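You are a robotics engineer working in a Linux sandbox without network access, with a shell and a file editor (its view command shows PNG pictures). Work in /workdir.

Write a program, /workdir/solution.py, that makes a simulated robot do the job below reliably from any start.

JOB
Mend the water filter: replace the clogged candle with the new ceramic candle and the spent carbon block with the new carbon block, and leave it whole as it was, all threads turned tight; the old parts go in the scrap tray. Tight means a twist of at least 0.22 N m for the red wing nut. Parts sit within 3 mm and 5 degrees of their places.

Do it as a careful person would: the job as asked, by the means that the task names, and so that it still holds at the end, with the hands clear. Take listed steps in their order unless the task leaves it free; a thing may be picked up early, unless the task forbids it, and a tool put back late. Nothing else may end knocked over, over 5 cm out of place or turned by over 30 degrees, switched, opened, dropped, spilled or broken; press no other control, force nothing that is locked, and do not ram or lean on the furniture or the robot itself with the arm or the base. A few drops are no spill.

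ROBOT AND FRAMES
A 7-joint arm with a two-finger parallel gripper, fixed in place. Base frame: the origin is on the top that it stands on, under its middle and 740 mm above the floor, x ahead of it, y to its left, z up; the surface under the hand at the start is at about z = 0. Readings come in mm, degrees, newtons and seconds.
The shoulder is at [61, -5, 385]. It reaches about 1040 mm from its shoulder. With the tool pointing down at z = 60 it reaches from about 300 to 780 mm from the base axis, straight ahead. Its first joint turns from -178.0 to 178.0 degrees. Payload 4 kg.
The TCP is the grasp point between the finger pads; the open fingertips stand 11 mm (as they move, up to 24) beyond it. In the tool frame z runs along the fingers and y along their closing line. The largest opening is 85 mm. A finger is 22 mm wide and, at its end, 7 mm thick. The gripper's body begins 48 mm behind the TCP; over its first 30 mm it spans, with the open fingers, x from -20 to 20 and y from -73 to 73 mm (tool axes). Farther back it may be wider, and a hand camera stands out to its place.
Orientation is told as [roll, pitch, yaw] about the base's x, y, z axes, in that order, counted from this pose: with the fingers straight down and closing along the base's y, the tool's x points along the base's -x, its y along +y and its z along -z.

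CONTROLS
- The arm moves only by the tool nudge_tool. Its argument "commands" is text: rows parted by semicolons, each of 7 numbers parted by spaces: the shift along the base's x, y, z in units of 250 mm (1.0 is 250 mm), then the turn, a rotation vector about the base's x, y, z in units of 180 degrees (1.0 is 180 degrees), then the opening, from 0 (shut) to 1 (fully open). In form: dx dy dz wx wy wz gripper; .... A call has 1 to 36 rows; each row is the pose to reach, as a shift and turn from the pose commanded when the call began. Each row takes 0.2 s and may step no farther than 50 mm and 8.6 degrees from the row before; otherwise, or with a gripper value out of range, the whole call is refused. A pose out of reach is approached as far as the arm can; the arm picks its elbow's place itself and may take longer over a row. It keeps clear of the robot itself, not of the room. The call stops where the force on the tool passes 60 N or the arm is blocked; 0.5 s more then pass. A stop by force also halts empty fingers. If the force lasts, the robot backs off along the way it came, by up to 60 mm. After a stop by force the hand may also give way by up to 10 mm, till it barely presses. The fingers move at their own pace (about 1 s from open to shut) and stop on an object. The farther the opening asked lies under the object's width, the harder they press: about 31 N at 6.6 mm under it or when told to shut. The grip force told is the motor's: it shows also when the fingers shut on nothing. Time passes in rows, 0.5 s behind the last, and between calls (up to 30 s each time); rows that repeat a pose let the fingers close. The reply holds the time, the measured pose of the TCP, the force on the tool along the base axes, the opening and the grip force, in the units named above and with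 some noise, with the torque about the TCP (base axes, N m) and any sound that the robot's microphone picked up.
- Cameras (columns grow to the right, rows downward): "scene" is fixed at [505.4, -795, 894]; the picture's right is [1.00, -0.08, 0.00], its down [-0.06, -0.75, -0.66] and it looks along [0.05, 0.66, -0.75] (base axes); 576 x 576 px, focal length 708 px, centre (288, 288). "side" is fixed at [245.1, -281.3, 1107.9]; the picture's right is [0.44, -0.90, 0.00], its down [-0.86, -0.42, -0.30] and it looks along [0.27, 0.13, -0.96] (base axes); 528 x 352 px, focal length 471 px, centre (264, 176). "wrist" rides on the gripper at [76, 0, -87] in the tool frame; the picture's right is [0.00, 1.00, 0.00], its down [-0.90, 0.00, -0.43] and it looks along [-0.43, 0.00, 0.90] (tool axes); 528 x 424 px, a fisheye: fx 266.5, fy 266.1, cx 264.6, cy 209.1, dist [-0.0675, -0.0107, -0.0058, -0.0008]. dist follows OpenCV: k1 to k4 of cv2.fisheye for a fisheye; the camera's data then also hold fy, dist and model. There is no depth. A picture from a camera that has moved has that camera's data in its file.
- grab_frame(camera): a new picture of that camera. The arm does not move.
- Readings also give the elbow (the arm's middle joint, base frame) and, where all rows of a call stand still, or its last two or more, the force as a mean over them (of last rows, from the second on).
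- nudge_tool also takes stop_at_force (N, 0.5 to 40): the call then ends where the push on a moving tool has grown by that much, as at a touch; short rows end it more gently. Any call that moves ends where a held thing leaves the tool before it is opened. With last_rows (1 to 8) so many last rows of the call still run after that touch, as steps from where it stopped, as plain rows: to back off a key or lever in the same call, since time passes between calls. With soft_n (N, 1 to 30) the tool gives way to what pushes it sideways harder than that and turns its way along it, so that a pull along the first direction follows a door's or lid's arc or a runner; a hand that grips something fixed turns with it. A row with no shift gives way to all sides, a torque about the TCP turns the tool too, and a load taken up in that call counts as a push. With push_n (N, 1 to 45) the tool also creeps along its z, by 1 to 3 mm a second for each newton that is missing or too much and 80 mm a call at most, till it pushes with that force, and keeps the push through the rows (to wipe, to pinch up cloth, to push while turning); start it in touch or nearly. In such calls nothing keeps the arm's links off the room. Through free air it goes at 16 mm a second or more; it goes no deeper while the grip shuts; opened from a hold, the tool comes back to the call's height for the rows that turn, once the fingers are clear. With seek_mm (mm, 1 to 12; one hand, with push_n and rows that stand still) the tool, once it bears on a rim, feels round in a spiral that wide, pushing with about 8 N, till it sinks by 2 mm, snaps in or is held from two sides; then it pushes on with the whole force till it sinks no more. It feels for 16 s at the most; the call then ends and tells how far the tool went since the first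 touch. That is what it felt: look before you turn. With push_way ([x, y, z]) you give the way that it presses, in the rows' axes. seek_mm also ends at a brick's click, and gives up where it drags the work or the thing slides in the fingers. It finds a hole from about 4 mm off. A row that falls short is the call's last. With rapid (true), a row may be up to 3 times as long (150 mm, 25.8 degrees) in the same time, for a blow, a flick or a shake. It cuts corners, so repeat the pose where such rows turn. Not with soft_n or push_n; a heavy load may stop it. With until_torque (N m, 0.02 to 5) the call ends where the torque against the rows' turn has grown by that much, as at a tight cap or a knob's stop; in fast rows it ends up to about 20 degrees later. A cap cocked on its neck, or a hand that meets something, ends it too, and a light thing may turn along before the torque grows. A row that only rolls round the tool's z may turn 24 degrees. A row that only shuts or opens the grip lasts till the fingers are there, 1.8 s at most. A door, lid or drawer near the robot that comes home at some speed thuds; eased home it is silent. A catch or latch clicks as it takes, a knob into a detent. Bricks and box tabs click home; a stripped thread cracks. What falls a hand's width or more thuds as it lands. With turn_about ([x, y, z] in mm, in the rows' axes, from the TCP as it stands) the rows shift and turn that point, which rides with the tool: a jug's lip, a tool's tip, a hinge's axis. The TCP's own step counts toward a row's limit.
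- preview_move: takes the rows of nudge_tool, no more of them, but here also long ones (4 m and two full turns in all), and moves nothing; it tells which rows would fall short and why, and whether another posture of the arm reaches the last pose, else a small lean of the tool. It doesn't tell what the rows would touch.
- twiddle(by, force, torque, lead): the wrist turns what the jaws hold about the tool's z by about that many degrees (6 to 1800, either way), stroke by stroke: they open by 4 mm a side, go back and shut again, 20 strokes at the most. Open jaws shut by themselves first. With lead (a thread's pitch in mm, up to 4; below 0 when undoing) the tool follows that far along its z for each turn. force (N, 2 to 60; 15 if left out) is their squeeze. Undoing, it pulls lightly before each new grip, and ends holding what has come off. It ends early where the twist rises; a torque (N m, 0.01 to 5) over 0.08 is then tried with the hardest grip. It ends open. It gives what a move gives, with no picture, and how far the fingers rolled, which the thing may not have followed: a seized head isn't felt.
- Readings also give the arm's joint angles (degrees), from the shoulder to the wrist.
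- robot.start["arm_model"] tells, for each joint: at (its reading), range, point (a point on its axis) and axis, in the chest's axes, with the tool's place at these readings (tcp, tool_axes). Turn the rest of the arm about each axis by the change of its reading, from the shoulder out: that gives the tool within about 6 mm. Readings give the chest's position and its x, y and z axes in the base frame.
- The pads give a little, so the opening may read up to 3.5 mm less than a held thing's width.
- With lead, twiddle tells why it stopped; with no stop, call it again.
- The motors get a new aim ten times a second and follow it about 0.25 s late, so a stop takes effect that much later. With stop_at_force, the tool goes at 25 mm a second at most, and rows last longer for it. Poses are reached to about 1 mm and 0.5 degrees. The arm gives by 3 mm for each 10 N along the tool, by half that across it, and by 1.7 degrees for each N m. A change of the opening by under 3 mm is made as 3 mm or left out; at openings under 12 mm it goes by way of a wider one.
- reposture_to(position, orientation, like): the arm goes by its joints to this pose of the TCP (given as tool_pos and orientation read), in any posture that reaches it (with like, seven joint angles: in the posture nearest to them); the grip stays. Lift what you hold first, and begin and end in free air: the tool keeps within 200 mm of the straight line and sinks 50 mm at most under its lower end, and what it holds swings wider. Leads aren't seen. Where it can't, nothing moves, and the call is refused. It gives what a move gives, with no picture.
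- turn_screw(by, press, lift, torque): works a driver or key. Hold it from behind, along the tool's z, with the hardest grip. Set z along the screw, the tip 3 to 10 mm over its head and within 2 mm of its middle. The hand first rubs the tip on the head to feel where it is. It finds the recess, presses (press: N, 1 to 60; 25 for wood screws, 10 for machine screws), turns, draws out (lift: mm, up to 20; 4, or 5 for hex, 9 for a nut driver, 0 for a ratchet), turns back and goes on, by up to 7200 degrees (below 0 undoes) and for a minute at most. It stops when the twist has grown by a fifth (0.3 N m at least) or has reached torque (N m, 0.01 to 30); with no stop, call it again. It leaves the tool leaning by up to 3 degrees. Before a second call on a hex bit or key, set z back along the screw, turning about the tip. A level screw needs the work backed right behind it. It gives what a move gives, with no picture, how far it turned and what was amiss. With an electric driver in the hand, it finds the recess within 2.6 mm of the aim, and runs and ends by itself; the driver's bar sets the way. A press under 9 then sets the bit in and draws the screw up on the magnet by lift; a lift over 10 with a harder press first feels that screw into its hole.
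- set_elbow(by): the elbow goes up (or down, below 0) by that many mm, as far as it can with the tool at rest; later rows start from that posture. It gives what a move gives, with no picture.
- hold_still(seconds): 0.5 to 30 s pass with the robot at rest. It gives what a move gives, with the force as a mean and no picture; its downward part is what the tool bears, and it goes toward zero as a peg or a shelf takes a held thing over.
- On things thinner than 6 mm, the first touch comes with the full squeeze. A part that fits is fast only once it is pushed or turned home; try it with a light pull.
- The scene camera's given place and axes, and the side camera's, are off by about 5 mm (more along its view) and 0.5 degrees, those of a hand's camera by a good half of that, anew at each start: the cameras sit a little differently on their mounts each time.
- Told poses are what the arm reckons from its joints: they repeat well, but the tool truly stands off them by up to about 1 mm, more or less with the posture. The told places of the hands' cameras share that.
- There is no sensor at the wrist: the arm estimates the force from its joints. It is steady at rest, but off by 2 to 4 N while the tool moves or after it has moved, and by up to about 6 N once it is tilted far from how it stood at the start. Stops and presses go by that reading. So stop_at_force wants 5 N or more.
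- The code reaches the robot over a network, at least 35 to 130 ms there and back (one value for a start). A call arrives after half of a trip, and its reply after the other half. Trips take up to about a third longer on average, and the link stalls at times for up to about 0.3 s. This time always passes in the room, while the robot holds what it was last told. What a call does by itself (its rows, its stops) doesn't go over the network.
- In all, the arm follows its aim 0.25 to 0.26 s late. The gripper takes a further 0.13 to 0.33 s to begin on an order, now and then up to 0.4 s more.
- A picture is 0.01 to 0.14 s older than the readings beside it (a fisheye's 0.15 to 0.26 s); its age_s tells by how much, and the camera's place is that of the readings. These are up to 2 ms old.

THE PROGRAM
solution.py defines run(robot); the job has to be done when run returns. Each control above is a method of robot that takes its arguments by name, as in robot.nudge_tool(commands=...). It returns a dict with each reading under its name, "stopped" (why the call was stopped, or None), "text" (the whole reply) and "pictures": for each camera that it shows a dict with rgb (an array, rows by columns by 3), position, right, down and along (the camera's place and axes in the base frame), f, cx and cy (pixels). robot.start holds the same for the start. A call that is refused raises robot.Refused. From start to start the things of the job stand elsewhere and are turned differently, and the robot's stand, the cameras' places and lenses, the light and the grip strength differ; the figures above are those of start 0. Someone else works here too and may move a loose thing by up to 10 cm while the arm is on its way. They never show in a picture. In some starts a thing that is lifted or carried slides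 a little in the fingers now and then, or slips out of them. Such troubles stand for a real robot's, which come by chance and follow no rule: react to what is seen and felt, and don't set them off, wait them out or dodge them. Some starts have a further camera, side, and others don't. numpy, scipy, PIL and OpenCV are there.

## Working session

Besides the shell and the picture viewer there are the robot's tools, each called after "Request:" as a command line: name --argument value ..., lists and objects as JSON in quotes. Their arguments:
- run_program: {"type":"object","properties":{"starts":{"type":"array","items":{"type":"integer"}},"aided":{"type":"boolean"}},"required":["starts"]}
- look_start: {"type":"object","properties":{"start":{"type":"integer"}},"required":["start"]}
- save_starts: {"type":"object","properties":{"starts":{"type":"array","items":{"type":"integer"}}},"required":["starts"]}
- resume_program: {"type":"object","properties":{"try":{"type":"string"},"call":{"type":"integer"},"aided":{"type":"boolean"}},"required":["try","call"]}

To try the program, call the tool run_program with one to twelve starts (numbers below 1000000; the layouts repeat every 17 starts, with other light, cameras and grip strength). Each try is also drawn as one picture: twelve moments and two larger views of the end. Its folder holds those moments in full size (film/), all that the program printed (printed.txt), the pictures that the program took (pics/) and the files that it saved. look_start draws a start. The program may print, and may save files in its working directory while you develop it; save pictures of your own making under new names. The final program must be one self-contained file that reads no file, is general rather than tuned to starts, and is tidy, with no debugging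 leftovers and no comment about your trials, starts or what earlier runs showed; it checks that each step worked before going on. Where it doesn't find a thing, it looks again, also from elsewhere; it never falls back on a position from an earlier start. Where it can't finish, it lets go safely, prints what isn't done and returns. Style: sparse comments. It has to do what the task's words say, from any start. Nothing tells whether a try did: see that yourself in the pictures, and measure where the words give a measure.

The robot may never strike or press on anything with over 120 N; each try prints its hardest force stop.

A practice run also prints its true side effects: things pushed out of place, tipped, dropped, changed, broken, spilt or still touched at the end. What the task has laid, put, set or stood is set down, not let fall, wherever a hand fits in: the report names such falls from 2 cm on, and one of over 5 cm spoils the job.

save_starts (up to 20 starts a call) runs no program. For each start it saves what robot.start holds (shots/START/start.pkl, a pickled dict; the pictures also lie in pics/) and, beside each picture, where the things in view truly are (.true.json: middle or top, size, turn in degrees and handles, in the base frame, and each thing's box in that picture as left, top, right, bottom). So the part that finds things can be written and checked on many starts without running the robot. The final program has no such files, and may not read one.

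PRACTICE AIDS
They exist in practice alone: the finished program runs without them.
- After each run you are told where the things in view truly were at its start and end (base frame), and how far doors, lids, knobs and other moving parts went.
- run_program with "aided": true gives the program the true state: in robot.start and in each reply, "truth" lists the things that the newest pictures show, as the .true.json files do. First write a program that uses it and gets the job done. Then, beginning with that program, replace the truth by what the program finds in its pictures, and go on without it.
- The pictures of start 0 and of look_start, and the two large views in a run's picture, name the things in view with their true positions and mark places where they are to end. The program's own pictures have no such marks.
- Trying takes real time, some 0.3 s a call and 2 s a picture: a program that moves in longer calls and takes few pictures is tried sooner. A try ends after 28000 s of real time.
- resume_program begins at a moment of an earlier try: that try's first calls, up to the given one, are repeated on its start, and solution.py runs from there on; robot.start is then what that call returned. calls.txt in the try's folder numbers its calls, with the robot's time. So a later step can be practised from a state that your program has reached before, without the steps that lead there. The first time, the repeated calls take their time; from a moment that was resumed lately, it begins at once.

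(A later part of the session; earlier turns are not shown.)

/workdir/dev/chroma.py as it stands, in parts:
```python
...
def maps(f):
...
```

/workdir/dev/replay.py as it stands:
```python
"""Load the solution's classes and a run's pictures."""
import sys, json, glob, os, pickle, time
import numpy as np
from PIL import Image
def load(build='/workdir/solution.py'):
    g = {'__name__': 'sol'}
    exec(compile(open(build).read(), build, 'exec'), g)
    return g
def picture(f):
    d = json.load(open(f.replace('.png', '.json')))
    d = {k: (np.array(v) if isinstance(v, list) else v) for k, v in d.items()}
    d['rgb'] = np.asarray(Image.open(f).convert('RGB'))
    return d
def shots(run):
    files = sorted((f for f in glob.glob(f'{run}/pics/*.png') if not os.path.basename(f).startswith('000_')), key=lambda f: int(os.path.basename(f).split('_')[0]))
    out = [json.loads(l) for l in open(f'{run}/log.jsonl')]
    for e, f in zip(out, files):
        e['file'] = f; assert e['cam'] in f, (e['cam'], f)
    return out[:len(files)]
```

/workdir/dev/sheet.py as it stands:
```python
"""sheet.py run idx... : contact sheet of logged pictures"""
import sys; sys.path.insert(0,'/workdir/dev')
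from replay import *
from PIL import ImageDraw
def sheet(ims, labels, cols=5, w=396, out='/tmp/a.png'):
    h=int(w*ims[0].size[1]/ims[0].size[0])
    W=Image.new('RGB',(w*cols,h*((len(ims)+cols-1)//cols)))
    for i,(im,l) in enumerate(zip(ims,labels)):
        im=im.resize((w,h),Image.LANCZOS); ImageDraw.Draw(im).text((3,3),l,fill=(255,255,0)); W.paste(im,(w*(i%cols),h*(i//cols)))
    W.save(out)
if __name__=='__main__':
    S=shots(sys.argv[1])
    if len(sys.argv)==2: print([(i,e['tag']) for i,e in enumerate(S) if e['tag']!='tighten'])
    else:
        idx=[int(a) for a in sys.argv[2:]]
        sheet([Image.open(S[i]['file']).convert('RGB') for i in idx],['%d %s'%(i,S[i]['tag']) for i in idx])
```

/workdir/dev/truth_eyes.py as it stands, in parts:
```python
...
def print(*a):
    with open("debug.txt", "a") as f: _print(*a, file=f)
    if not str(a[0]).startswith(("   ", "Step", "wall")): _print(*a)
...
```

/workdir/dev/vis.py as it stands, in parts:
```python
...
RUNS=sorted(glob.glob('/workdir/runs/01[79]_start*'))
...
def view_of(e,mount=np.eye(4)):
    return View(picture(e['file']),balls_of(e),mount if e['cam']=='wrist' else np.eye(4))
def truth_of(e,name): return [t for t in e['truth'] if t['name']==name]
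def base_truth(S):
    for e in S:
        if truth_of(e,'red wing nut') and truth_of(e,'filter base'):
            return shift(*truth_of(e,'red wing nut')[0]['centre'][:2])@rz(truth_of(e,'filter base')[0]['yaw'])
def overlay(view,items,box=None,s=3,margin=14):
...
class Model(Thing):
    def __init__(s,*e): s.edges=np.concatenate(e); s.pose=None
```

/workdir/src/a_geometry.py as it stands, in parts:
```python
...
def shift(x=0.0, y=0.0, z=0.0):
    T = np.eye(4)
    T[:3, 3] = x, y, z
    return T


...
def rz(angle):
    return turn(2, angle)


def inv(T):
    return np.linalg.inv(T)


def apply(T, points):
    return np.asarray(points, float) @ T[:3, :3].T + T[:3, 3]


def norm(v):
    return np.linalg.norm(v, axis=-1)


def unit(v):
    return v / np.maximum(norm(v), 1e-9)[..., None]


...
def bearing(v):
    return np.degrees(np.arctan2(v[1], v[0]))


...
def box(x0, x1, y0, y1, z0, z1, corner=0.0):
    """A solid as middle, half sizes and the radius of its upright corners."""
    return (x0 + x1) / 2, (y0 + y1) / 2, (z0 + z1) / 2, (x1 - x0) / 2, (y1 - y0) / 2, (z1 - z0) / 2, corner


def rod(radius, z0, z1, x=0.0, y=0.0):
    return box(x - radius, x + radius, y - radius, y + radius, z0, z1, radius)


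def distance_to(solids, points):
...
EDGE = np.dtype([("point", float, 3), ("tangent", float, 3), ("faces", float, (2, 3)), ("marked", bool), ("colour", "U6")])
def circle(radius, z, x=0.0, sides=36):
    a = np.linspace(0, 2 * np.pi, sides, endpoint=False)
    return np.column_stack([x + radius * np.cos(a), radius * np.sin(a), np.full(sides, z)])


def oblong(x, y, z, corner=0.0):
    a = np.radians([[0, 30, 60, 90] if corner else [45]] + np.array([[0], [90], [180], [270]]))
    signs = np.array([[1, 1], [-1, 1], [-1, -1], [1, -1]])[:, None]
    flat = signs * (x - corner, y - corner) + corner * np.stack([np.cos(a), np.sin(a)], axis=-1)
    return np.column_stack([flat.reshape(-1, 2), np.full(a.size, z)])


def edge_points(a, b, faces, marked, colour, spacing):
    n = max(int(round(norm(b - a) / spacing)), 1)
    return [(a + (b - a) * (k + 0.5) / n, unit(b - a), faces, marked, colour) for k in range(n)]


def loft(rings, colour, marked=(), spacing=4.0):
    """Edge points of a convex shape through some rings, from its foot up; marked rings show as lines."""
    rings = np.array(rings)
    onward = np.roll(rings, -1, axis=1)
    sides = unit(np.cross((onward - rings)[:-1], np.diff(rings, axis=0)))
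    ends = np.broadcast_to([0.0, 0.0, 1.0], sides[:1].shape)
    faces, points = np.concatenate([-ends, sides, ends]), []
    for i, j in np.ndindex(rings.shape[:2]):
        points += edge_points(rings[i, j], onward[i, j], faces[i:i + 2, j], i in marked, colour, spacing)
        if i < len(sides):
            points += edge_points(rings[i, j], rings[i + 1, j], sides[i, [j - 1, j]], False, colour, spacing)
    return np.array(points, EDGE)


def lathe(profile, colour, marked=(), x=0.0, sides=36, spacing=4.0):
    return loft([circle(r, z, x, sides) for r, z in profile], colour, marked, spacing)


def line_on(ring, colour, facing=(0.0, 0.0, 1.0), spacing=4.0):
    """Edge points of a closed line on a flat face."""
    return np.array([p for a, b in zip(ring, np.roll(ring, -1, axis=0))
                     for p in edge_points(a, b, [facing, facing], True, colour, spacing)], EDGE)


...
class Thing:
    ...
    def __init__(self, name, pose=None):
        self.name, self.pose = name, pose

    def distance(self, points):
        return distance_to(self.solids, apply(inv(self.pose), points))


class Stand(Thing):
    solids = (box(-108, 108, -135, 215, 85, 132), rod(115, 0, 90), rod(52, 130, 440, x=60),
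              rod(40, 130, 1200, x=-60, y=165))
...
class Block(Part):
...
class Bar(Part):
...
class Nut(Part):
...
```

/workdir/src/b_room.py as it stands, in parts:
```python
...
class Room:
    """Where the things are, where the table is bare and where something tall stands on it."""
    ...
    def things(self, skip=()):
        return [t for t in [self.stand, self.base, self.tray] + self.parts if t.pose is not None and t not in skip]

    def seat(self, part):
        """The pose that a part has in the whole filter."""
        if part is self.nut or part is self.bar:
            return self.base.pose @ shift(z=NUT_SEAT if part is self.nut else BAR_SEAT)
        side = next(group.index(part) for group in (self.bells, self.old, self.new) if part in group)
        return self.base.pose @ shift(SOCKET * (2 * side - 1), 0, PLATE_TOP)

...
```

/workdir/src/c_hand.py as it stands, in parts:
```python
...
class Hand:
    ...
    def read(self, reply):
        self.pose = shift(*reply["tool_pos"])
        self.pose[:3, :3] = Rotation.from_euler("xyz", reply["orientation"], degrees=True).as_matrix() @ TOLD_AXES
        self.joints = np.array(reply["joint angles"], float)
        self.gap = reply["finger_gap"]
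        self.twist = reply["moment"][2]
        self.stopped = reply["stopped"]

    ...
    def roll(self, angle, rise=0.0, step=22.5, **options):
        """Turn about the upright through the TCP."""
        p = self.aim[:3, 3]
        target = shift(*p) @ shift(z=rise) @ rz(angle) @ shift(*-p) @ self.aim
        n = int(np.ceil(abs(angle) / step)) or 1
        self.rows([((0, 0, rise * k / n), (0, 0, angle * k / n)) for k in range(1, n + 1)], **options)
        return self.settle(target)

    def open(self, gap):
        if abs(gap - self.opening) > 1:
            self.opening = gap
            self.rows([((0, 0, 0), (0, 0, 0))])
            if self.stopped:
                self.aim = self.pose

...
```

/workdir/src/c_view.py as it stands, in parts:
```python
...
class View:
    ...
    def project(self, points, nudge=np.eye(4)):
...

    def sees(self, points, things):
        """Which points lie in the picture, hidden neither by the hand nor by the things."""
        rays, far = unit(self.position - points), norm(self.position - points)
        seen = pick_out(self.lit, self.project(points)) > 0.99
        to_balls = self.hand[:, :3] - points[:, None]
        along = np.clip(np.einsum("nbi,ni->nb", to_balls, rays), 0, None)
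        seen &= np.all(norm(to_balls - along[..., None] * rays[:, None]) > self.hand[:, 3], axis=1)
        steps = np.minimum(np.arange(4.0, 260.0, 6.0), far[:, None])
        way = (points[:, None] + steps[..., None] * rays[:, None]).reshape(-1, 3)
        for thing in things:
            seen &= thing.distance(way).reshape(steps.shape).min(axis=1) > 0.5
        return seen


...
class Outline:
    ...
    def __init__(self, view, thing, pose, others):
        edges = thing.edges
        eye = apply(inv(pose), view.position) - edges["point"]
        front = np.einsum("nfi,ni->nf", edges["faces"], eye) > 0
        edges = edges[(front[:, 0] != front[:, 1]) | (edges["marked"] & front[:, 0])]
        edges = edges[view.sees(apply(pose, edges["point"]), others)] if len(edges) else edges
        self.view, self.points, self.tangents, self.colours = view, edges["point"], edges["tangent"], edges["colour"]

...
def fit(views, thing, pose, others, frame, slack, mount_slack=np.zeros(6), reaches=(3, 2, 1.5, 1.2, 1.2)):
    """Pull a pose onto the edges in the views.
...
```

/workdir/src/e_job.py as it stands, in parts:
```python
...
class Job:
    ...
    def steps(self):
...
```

View /tmp/a.png

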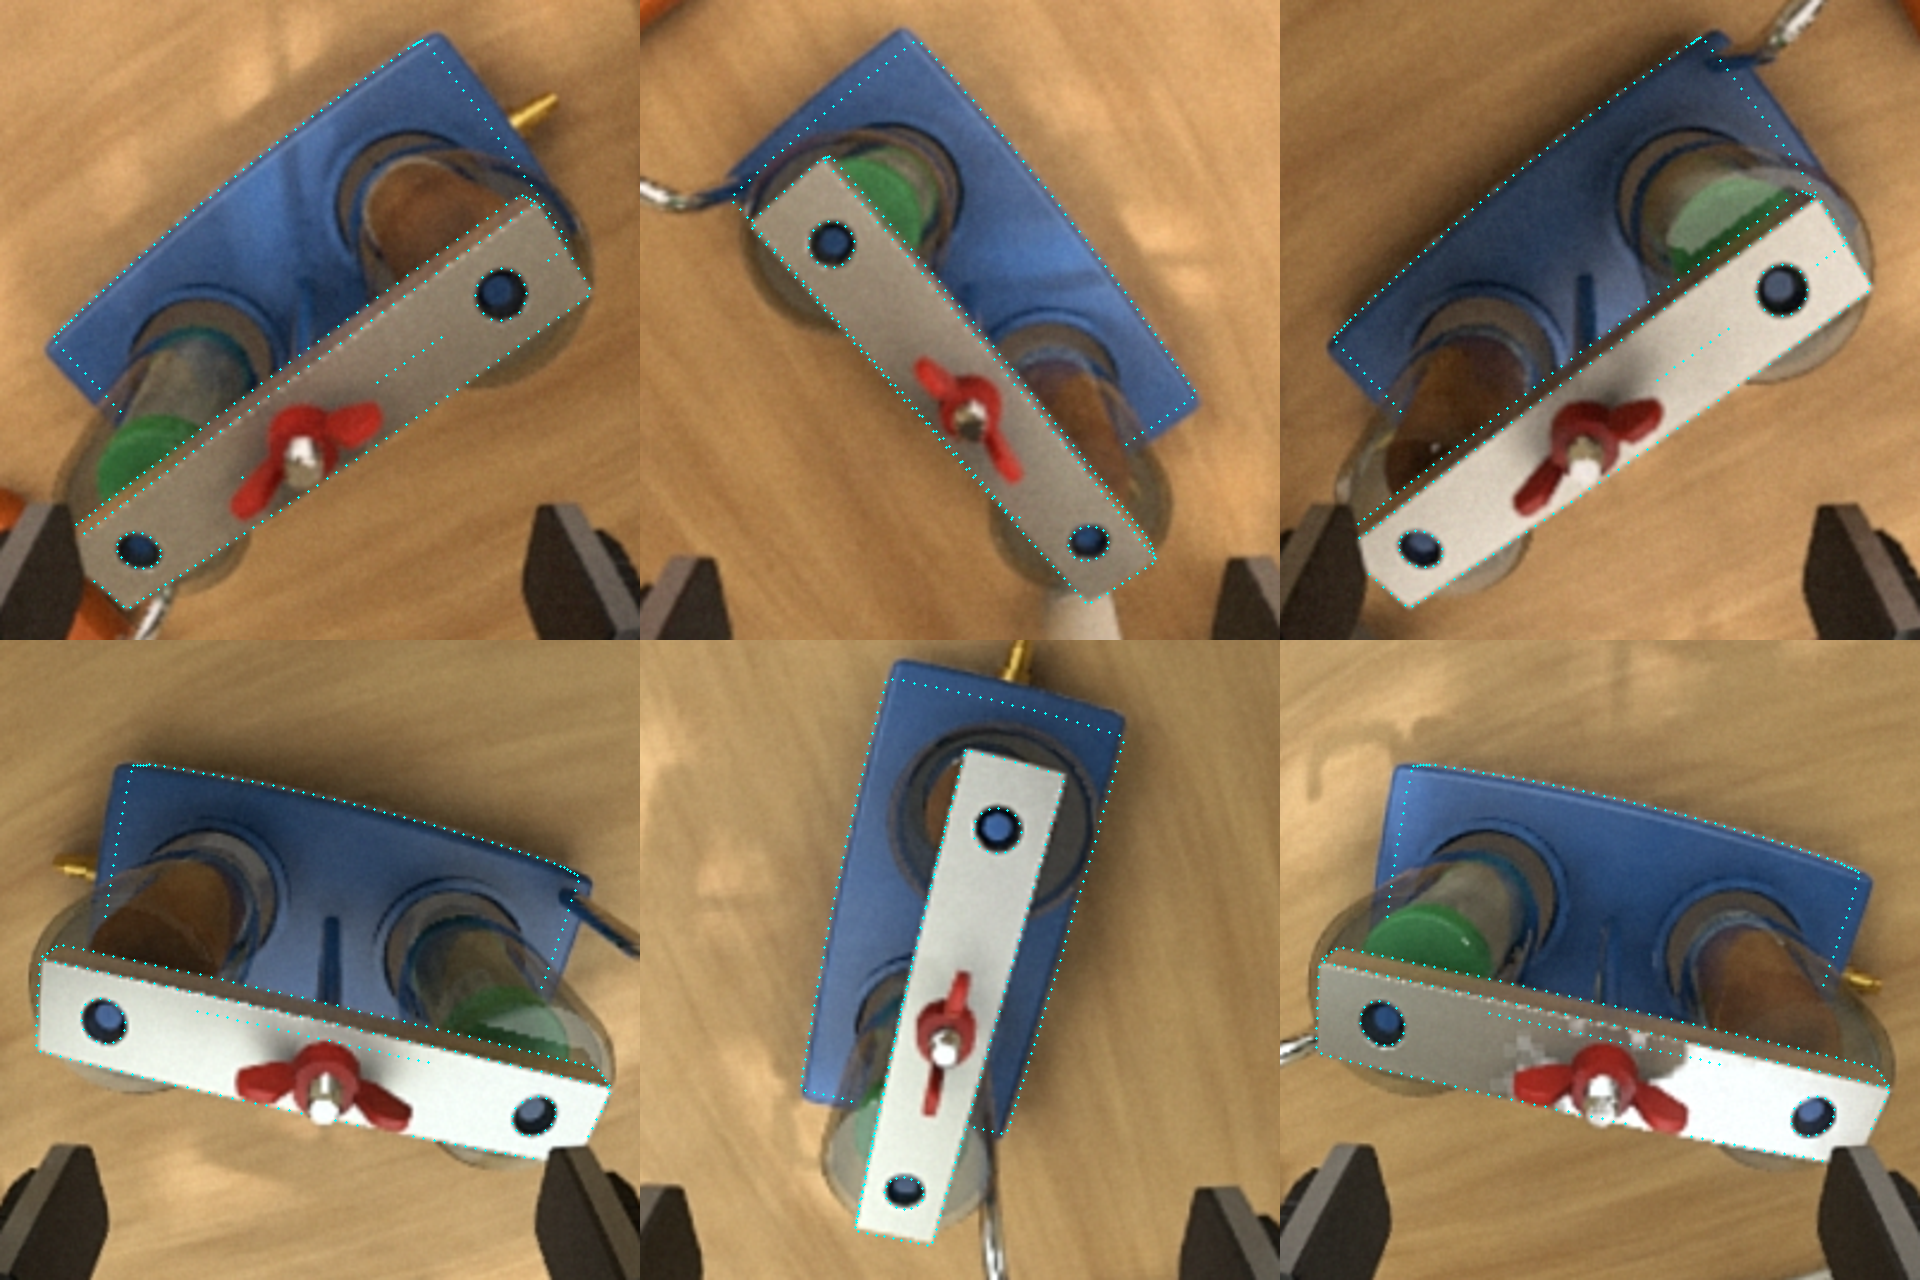

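```bash
cd /workdir; cat > /tmp/t2.py <<'EOF'
exec(open('/workdir/dev/vis.py').read())
D=[]
for r in RUNS[:8]:
    S=shots(r); B=base_truth(S); V=[view_of(e) for e in S if e['tag']=='calib']
    room=Room(); room.base.pose=B
    for p in [room.nut,room.bar]+room.bells+room.old: p.pose=room.seat(p)
    D.append((V,B,room.old+[room.nut],room.bar))
def model(a,b,c,hole=6.25,bw=13,bl=76):
    plate=loft([oblong(a-c,b-c,0,2),oblong(a,b,c,3),oblong(a,b,30-c,3),oblong(a-c,b-c,30,2)],'blue',spacing=5)
    bar=[loft([oblong(bl,bw,157),oblong(bl,bw,169)],'any',marked=[1],spacing=3)]+[line_on(circle(hole,169,x,16),'any') for x in(-57,57)]
    return Model(plate,*bar)
def ev(*p):
    M=model(*p); out=[]
    for V,B,oth,bar in D:
        sh_=Thing('x',B); sh_.solids=(box(-75,75,-12,12,158,168),)
        T,C,sh=fit(V,M,B,oth+[sh_],B,[3,3,0,0,0,2],[3,3,3,.4,.4,.4],reaches=(7,5,3,2,1.5,1.2,1.2))
        out.append([sh,*C[:3,3],*Rotation.from_matrix(C[:3,:3]).as_rotvec(degrees=True)])
    out=np.array(out); print(p,'share %.3f'%out[:,0].mean(),'mean',out[:,1:].mean(0).round(2),'sd',out[:,1:].std(0).round(2))
for p in [(110,55,1),(111,55,1),(110,56,1),(110,55,2),(111,56,2),(110,54,1),(109,55,1),(110,55,1,6.5),(110,55,1,6.0),(110,55,1,6.25,13.2,76.2)]: ev(*p)
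EOF
python3 /tmp/t2.py
```

```text
(110, 55, 1) share 0.704 mean [0.89 1.05 2.07 0.36 0.12 0.04] sd [1.8  1.79 3.31 0.15 0.18 0.1 ]
(111, 55, 1) share 0.710 mean [0.94 0.87 2.12 0.31 0.11 0.03] sd [1.82 1.8  3.31 0.16 0.16 0.1 ]
(110, 56, 1) share 0.664 mean [0.87 2.18 1.81 0.73 0.11 0.03] sd [1.98 1.81 3.39 0.16 0.17 0.11]
(110, 55, 2) share 0.707 mean [0.88 1.02 2.06 0.36 0.12 0.04] sd [1.77 1.79 3.3  0.15 0.18 0.1 ]
(111, 56, 2) share 0.670 mean [0.88 2.06 1.83 0.7  0.11 0.02] sd [1.98 1.81 3.39 0.16 0.15 0.1 ]
(110, 54, 1) share 0.724 mean [ 1.03 -0.1   2.51 -0.01  0.09  0.03] sd [1.75 1.8  3.26 0.17 0.17 0.1 ]
(109, 55, 1) share 0.701 mean [0.89 1.1  2.03 0.38 0.12 0.04] sd [1.78 1.8  3.31 0.15 0.18 0.1 ]
(110, 55, 1, 6.5) share 0.693 mean [0.89 1.08 2.06 0.37 0.12 0.04] sd [1.8  1.79 3.29 0.15 0.18 0.1 ]
(110, 55, 1, 6.0) share 0.707 mean [0.9  1.04 2.09 0.36 0.12 0.04] sd [1.8  1.8  3.32 0.15 0.17 0.1 ]
(110, 55, 1, 6.25, 13.2, 76.2) share 0.706 mean [0.81 0.76 1.46 0.28 0.14 0.05] sd [1.8  1.82 3.29 0.15 0.17 0.1 ]
```

```bash
cd /workdir; cat >> dev/vis.py <<'EOF'
def mounts():
    return pickle.load(open('/workdir/dev/mounts.pkl','rb'))
EOF
cat > /tmp/t3.py <<'EOF'
exec(open('/workdir/dev/vis.py').read())
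a,b,c=110.5,54,1.5
plate=loft([oblong(a-c,b-c,0,2),oblong(a,b,c,3),oblong(a,b,30-c,3),oblong(a-c,b-c,30,2)],'blue',spacing=5)
bar=[loft([oblong(76.1,13.1,157),oblong(76.1,13.1,169)],'any',marked=[1],spacing=3)]+[line_on(circle(6.1,169,x,16),'any') for x in(-57,57)]
M=Model(plate,*bar); out={}
for r in RUNS:
    S=shots(r); B=base_truth(S); V=[view_of(e) for e in S if e['tag'] in('calib','survey') and e['cam']=='wrist']
    room=Room(); room.base.pose=B
    for p in [room.nut,room.bar]+room.bells+room.old: p.pose=room.seat(p)
    sh_=Thing('x',B); sh_.solids=(box(-75,75,-12,12,158,168),)
    T,C,sh=fit(V,M,B,room.old+[room.nut,sh_],B,[3,3,0,0,0,2],[3,3,3,.4,.4,.4],reaches=(7,5,3,2,1.5,1.2,1.2))
    out[r]=(C,T); print(r[-8:],(T[:2,3]-B[:2,3]).round(2),'%.2f'%(bearing(T[:2,0])-bearing(B[:2,0])),C[:3,3].round(2),Rotation.from_matrix(C[:3,:3]).as_rotvec(degrees=True).round(2),'%.2f'%sh)
pickle.dump(out,open('dev/mounts.pkl','wb'))
def wing(s):
    R=[oblong((x1-x0)/2,t,z)+((x0+x1)/2,0,0) for x0,x1,t,z in ((6,11,2,3),(6,19,2.3,8),(9,20.5,2.3,13),(13,18,2,17.5))]
    return loft([r*(s,s,1) for r in R],'red',spacing=2)
nut=Model(lathe([(7.5,0),(7.5,10)],'red',sides=20),wing(1),wing(-1))
candle=Model(lathe([(20,0),(20,100),(18.5,105),(15,109),(10,110)],'any'))
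block=Model(lathe([(20.3,0),(20.3,10)],'green',marked=[1]),lathe([(19,10),(19,97)],'any'),lathe([(20.3,97),(20.3,107)],'green',marked=[0]))
bell=Model(lathe([(29.5,0),(29.5,127)],'any',marked=[1]),lathe([(4.5,127),(4.5,135)],'blue',sides=16))
r=RUNS[5]; S=shots(r); C,B=out[r]; ims=[]
def tp(e,name,h):
    t=truth_of(e,name)[0]; return shift(*t['centre'][:2],t['foot_top_z'][0])@rz(t['yaw'])
for i,m,T in [(5,nut,B@shift(z=169)),(7,nut,B@shift(z=169)),(64,nut,None),(9,nut,B@shift(z=169)),(34,candle,'new ceramic candle'),(29,candle,'clogged candle'),(0,candle,'new ceramic candle'),(44,block,'new carbon block'),(29,block,'spent carbon block'),(1,block,'new carbon block'),(49,bell,'b'),(36,bell,'b')]:
    e=S[i]; v=view_of(e,C)
    if T is None: T=tp(e,'red wing nut',18)
    elif isinstance(T,str):
        if T=='b':
            ts=sorted(truth_of(e,'filter bell'),key=lambda t:norm(v.project(np.array(t['centre']))-(264,212))); T=shift(*ts[0]['centre'][:2],0)
        else: T=tp(e,T,0)
    T,_,sh=fit([v],m,T,[],T,[1,1,0,0,0,2 if m is nut else 0]); ims.append(overlay(v,[(m,T,[])],margin=8))
sheet(ims,['']*12,4,480)
EOF
python3 /tmp/t3.py
```

```text
7_start1 [ 0.2  -0.44] -0.49 [-0.01  2.4  -2.05] [-0.16 -0.23  0.03] 0.68
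_start10 [-0.41  0.45] -0.31 [ 3.27 -0.05  6.46] [-0.27  0.42  0.21] 0.71
7_start2 [-0.09 -0.81] -0.24 [ 0.23  0.24 -1.6 ] [ 0.09  0.07 -0.21] 0.68
7_start7 [-0.68 -0.38] -0.30 [-0.22  0.72  2.77] [0.16 0.05 0.12] 0.71
_start20 [-0.14  0.49] 0.14 [ 2.29 -2.31  4.64] [-0.1  -0.22  0.28] 0.66
_start21 [ 0.2 -0.1] 0.16 [-1.14 -1.44  4.29] [-0.17  0.02  0.16] 0.73
_start22 [0.42 0.74] -0.24 [ 0.79 -3.51  5.15] [-0.29  0.19  0.07] 0.69
_start23 [ 0.02 -0.33] -0.24 [ 4.18  1.64 -1.24] [ 0.21  0.07 -0.03] 0.71
_start25 [-0.31  0.02] 0.42 [ 0.39 -0.93  1.42] [ 0.24  0.03 -0.21] 0.68
_start26 [-0.94  1.61] -0.41 [-2.7   4.22 -1.11] [-0.11  0.14  0.33] 0.71
_start27 [ 0.84 -1.03] -0.31 [-0.74 -1.08  4.2 ] [-0.19 -0.   -0.04] 0.72
_start28 [-0.26 -0.83] -0.34 [ 0.45 -0.07  1.08] [-0.05  0.22 -0.04] 0.74
_start29 [ 0.32 -0.5 ] 0.13 [-2.54  0.21 -5.69] [0.35 0.1  0.13] 0.65
_start30 [-0.33 -0.75] 0.71 [-3.09 -1.13  1.36] [-0.22  0.39 -0.35] 0.69
_start32 [-0.37  0.29] 0.24 [ 2.2  -0.18 -1.08] [-0.1  -0.15  0.03] 0.68
_start33 [0.85 0.18] 0.14 [-2.86 -1.05 -0.02] [-0.05 -0.05  0.03] 0.74
```

View /tmp/a.png

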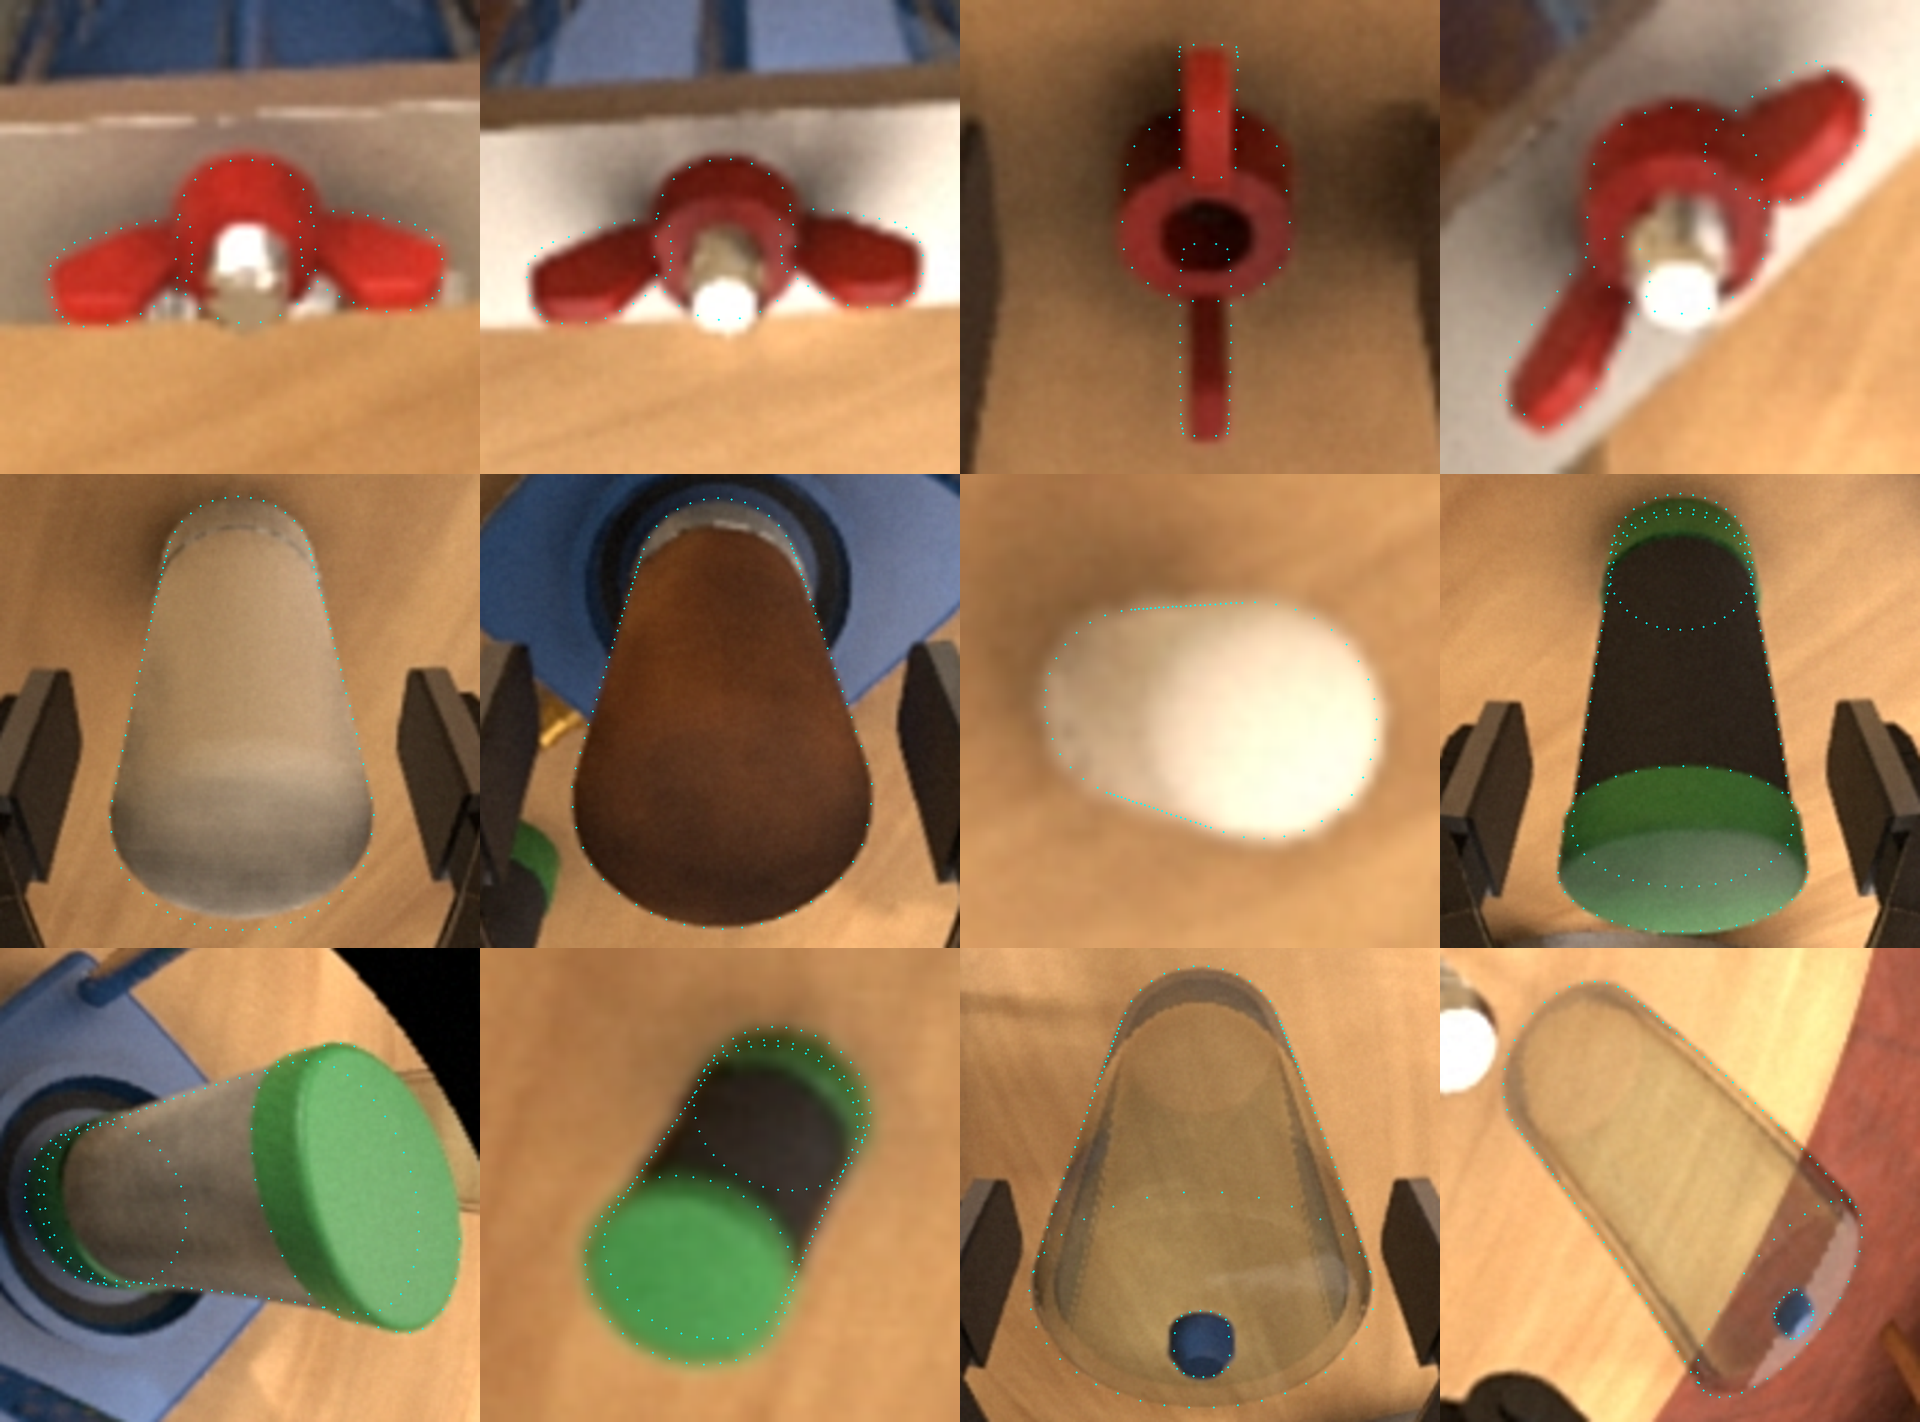

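```bash
cd /workdir; python3 - <<'EOF'
p='/workdir/src/a_geometry.py'; s=open(p).read()
old=s[s.index("def loft("):s.index("def line_on(")]
new='''def loft(rings, colours, marked=(), spacing=4.0):
    """Edge points of a shape through some rings, from its foot up; marked rings show as lines."""
    rings, colours = np.array(rings), np.broadcast_to(colours, len(rings))
    onward = np.roll(rings, -1, axis=1)
    sides = unit(np.cross((onward - rings)[:-1], np.diff(rings, axis=0)))
    ends = np.broadcast_to([0.0, 0.0, 1.0], sides[:1].shape)
    faces, points = np.concatenate([-ends, sides, ends]), []
    for i, j in np.ndindex(rings.shape[:2]):
        points += edge_points(rings[i, j], onward[i, j], faces[i:i + 2, j], i in marked, colours[i], spacing)
        if i < len(sides):
            points += edge_points(rings[i, j], rings[i + 1, j], sides[i, [j - 1, j]], False, colours[i], spacing)
    return np.array(points, EDGE)


def lathe(profile, colours, marked=(), sides=36, spacing=4.0):
    return loft([circle(r, z, 0, sides) for r, z in profile], colours, marked, spacing)


def dome(radius, top, corner):
    """The profile of a rounded upper rim."""
    return [(radius - corner * (1 - np.cos(a)), top - corner * (1 - np.sin(a))) for a in np.radians([0, 22, 45, 68, 90])]


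'''
s=s.replace(old,new)
s=s.replace('''    def distance(self, points):
        return distance_to(self.solids, apply(inv(self.pose), points))
''','''    def distance(self, points):
        return distance_to(self.solids, apply(inv(self.pose), points))

    def opaque(self):
        return self.solids
''')
open(p,'w').write(s)
p='/workdir/src/c_view.py'; s=open(p).read()
s=s.replace('''    def sees(self, points, things):
        """Which points lie in the picture, hidden neither by the hand nor by the things."""''','''    def sees(self, points, screens):
        """Which points lie in the picture, hidden neither by the hand nor by screens: (thing, pose, margin)."""''')
s=s.replace('''        for thing in things:
            seen &= thing.distance(way).reshape(steps.shape).min(axis=1) > 0.5
''','''        for thing, pose, margin in screens:
            seen &= distance_to(thing.opaque(), apply(inv(pose), way)).reshape(steps.shape).min(axis=1) > margin
''')
s=s.replace('''        edges = edges[view.sees(apply(pose, edges["point"]), others)] if len(edges) else edges''','''        screens = [(thing, pose, -2.5)] + [(other, other.pose, 0.5) for other in others]
        edges = edges[view.sees(apply(pose, edges["point"]), screens)]''')
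open(p,'w').write(s)
p='/workdir/dev/vis.py'; s=open(p).read()
s=s.replace("    def __init__(s,*e): s.edges=np.concatenate(e); s.pose=None","    def __init__(s,*e,solids=(rod(1,0,1),)): s.edges=np.concatenate(e); s.pose=None; s.solids=solids")
open(p,'w').write(s)
EOF
cat > dev/tune.py <<'EOF'
exec(open('/workdir/dev/vis.py').read())
MT=mounts()
def wing(s,t,a,b,c,d,e,f):
    R=[oblong((x1-x0)/2,t,z)+((x0+x1)/2,0,0) for x0,x1,z in ((6,a,1.5),(6,b,c),(d,20.5,e),(f,f+4.5,18))]
    return loft([r*(s,s,1) for r in R],'red',spacing=2)
def nut(r0,r1,h,hole,*w): return Model(lathe([(r0,0),(r1,h)],'red',sides=20),line_on(circle(hole,h,0,12),'red'),wing(1,*w),wing(-1,*w),solids=Nut.solids)
def candle(r,top,c,rf,hf): return Model(lathe([(rf,0),(rf,hf),(r,hf+0.5)]+dome(r,top,c),'any',marked=[1]),solids=(rod(19,0,100),))
def block(r,rb,z1,z2,top,c): return Model(lathe([(r,0),(r,z1),(rb,z1+.5),(rb,z2-.5),(r,z2),(r,top-c),(r-c,top)],['green','green','any','any','green','green','green'],marked=[1,4]),solids=Block.solids)
def bell(r,top,c,k,kt): return Model(lathe([(r,0)]+dome(r,top,c),'any'),lathe([(k,top),(k,kt)],'blue',sides=16))
def tray(a,b,h,c,a0,b0): return Model(loft([oblong(a0,b0,0,c-4),oblong(a,b,h,c)],'orange',spacing=8))
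def bar(l,w,hole,mid): return Model(loft([oblong(l,w,0),oblong(l,w,12)],'any',marked=[1],spacing=3),*[line_on(circle(q,12,x,16),'any') for x,q in((-57,hole),(0,mid),(57,hole))],solids=Bar.solids)
J={'nut':(nut,[8.2,7.8,10,4.3,2,10,19,9,9,13,13],'red wing nut',[.4,.4,.6,.4,.3,2,1,1,1,1,1]),
 'new':(candle,[20,110,11,20.3,20],'new ceramic candle',[.3,1,2,.3,2]),'old':(candle,[20,110,9,20.3,20],'clogged candle',[.3,1,2,.3,2]),
 'block':(block,[20.4,19.3,22,97,107,1],'new carbon block',[.3,.3,2,1,.6,.4]),'spent':(block,[20.4,19.3,22,97,107,1],'spent carbon block',[.3,.3,2,1,.6,.4]),
 'bell':(bell,[29.3,127,4,4.5,135],'filter bell',[.3,1,1.5,.3,.8]),'tray':(tray,[100,75,35,16,93,68],'twin scrap',[1.5,1.5,2,3,2,2]),'bar':(bar,[76,13,6.1,5],'clamp bar',[.3,.2,.3,.3])}
for key in sys.argv[1:]:
    f,p,name,d=J[key]; D=[]
    for r in RUNS[:12:2]:
        S=shots(r); cand=[]
        for e in S:
            if e['cam']!='wrist' or (e['held'] and key!='tray'): continue
            for t in truth_of(e,name):
                c=np.array(t.get('centre',t.get('top')),float); dist=norm(c-e['position'])
                if t.get('tilt',0) or (key in('bell','bar') and c[2]>80) or (key in('old','spent') and c[2]<70): continue
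                if key in('old','spent') and not any(w in e['tag'] for w in('clogged','spent','new')): continue
                if key=='tray' and not ('held' in e['tag'] or 'survey' in e['tag']): continue
                if dist<(450 if key=='tray' else 300): cand.append((dist,e,shift(c[0],c[1],0 if key=='tray' else t['foot_top_z'][0])@rz(t['yaw'])))
        cand.sort(key=lambda c:c[0])
        for k in sorted(set(np.linspace(0,len(cand)-1,4).astype(int))) if cand else []:
            v=view_of(cand[k][1],MT[r][0]); v.maps={n:v.maps[n] for n in('red','green','blue','orange')}; v.wide_edges=None; D.append((v,cand[k][2]))
    def ev(p):
        m=f(*p); return np.mean([fit([v],m,T,[],T,[1,1,0,0,0,2 if key in('nut','bar','tray') else 0],reaches=(2,1.2))[2] for v,T in D])
    p=np.array(p,float); best=ev(p); print(key,len(D),'start %.3f'%best)
    for sc in (1,1,0.5):
        for i in range(len(p)):
            for sg in (1,-1):
                ok=False
                while True:
                    q=p.copy(); q[i]+=sg*sc*d[i]; s=ev(q) if q[i]>0.1 else 0
                    if s>best+0.0005: best,p,ok=s,q,True
                    else: break
                if ok: break
    print('  ',key,p.round(2).tolist(),'%.3f'%best,flush=True)
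EOF
(python3 dev/tune.py nut bell tray bar > /tmp/f1.txt 2>&1 &); python3 dev/tune.py new old block spent; sleep 20; cat /tmp/f1.txt
```

```text
new 24 start 0.473
   new [20.3, 109.0, 11.0, 20.3, 24.0] 0.553
old 14 start 0.452
   old [20.3, 107.5, 9.0, 20.3, 25.0] 0.608
block 24 start 0.343
   block [20.4, 19.6, 24.0, 95.0, 107.0, 1.0] 0.391
spent 24 start 0.429
   spent [20.4, 20.05, 24.0, 96.0, 107.6, 1.0] 0.512
nut 24 start 0.453
   nut [8.2, 7.8, 8.8, 4.3, 1.4, 10.0, 19.0, 8.0, 9.5, 13.5, 13.0] 0.530
bell 24 start 0.565
   bell [29.9, 127.0, 4.0, 5.1, 133.0] 0.637
tray 24 start 0.424
   tray [100.0, 73.5, 34.0, 14.5, 95.0, 72.0] 0.554
bar 24 start 0.784
   bar [76.0, 13.0, 6.1, 4.4] 0.799
```

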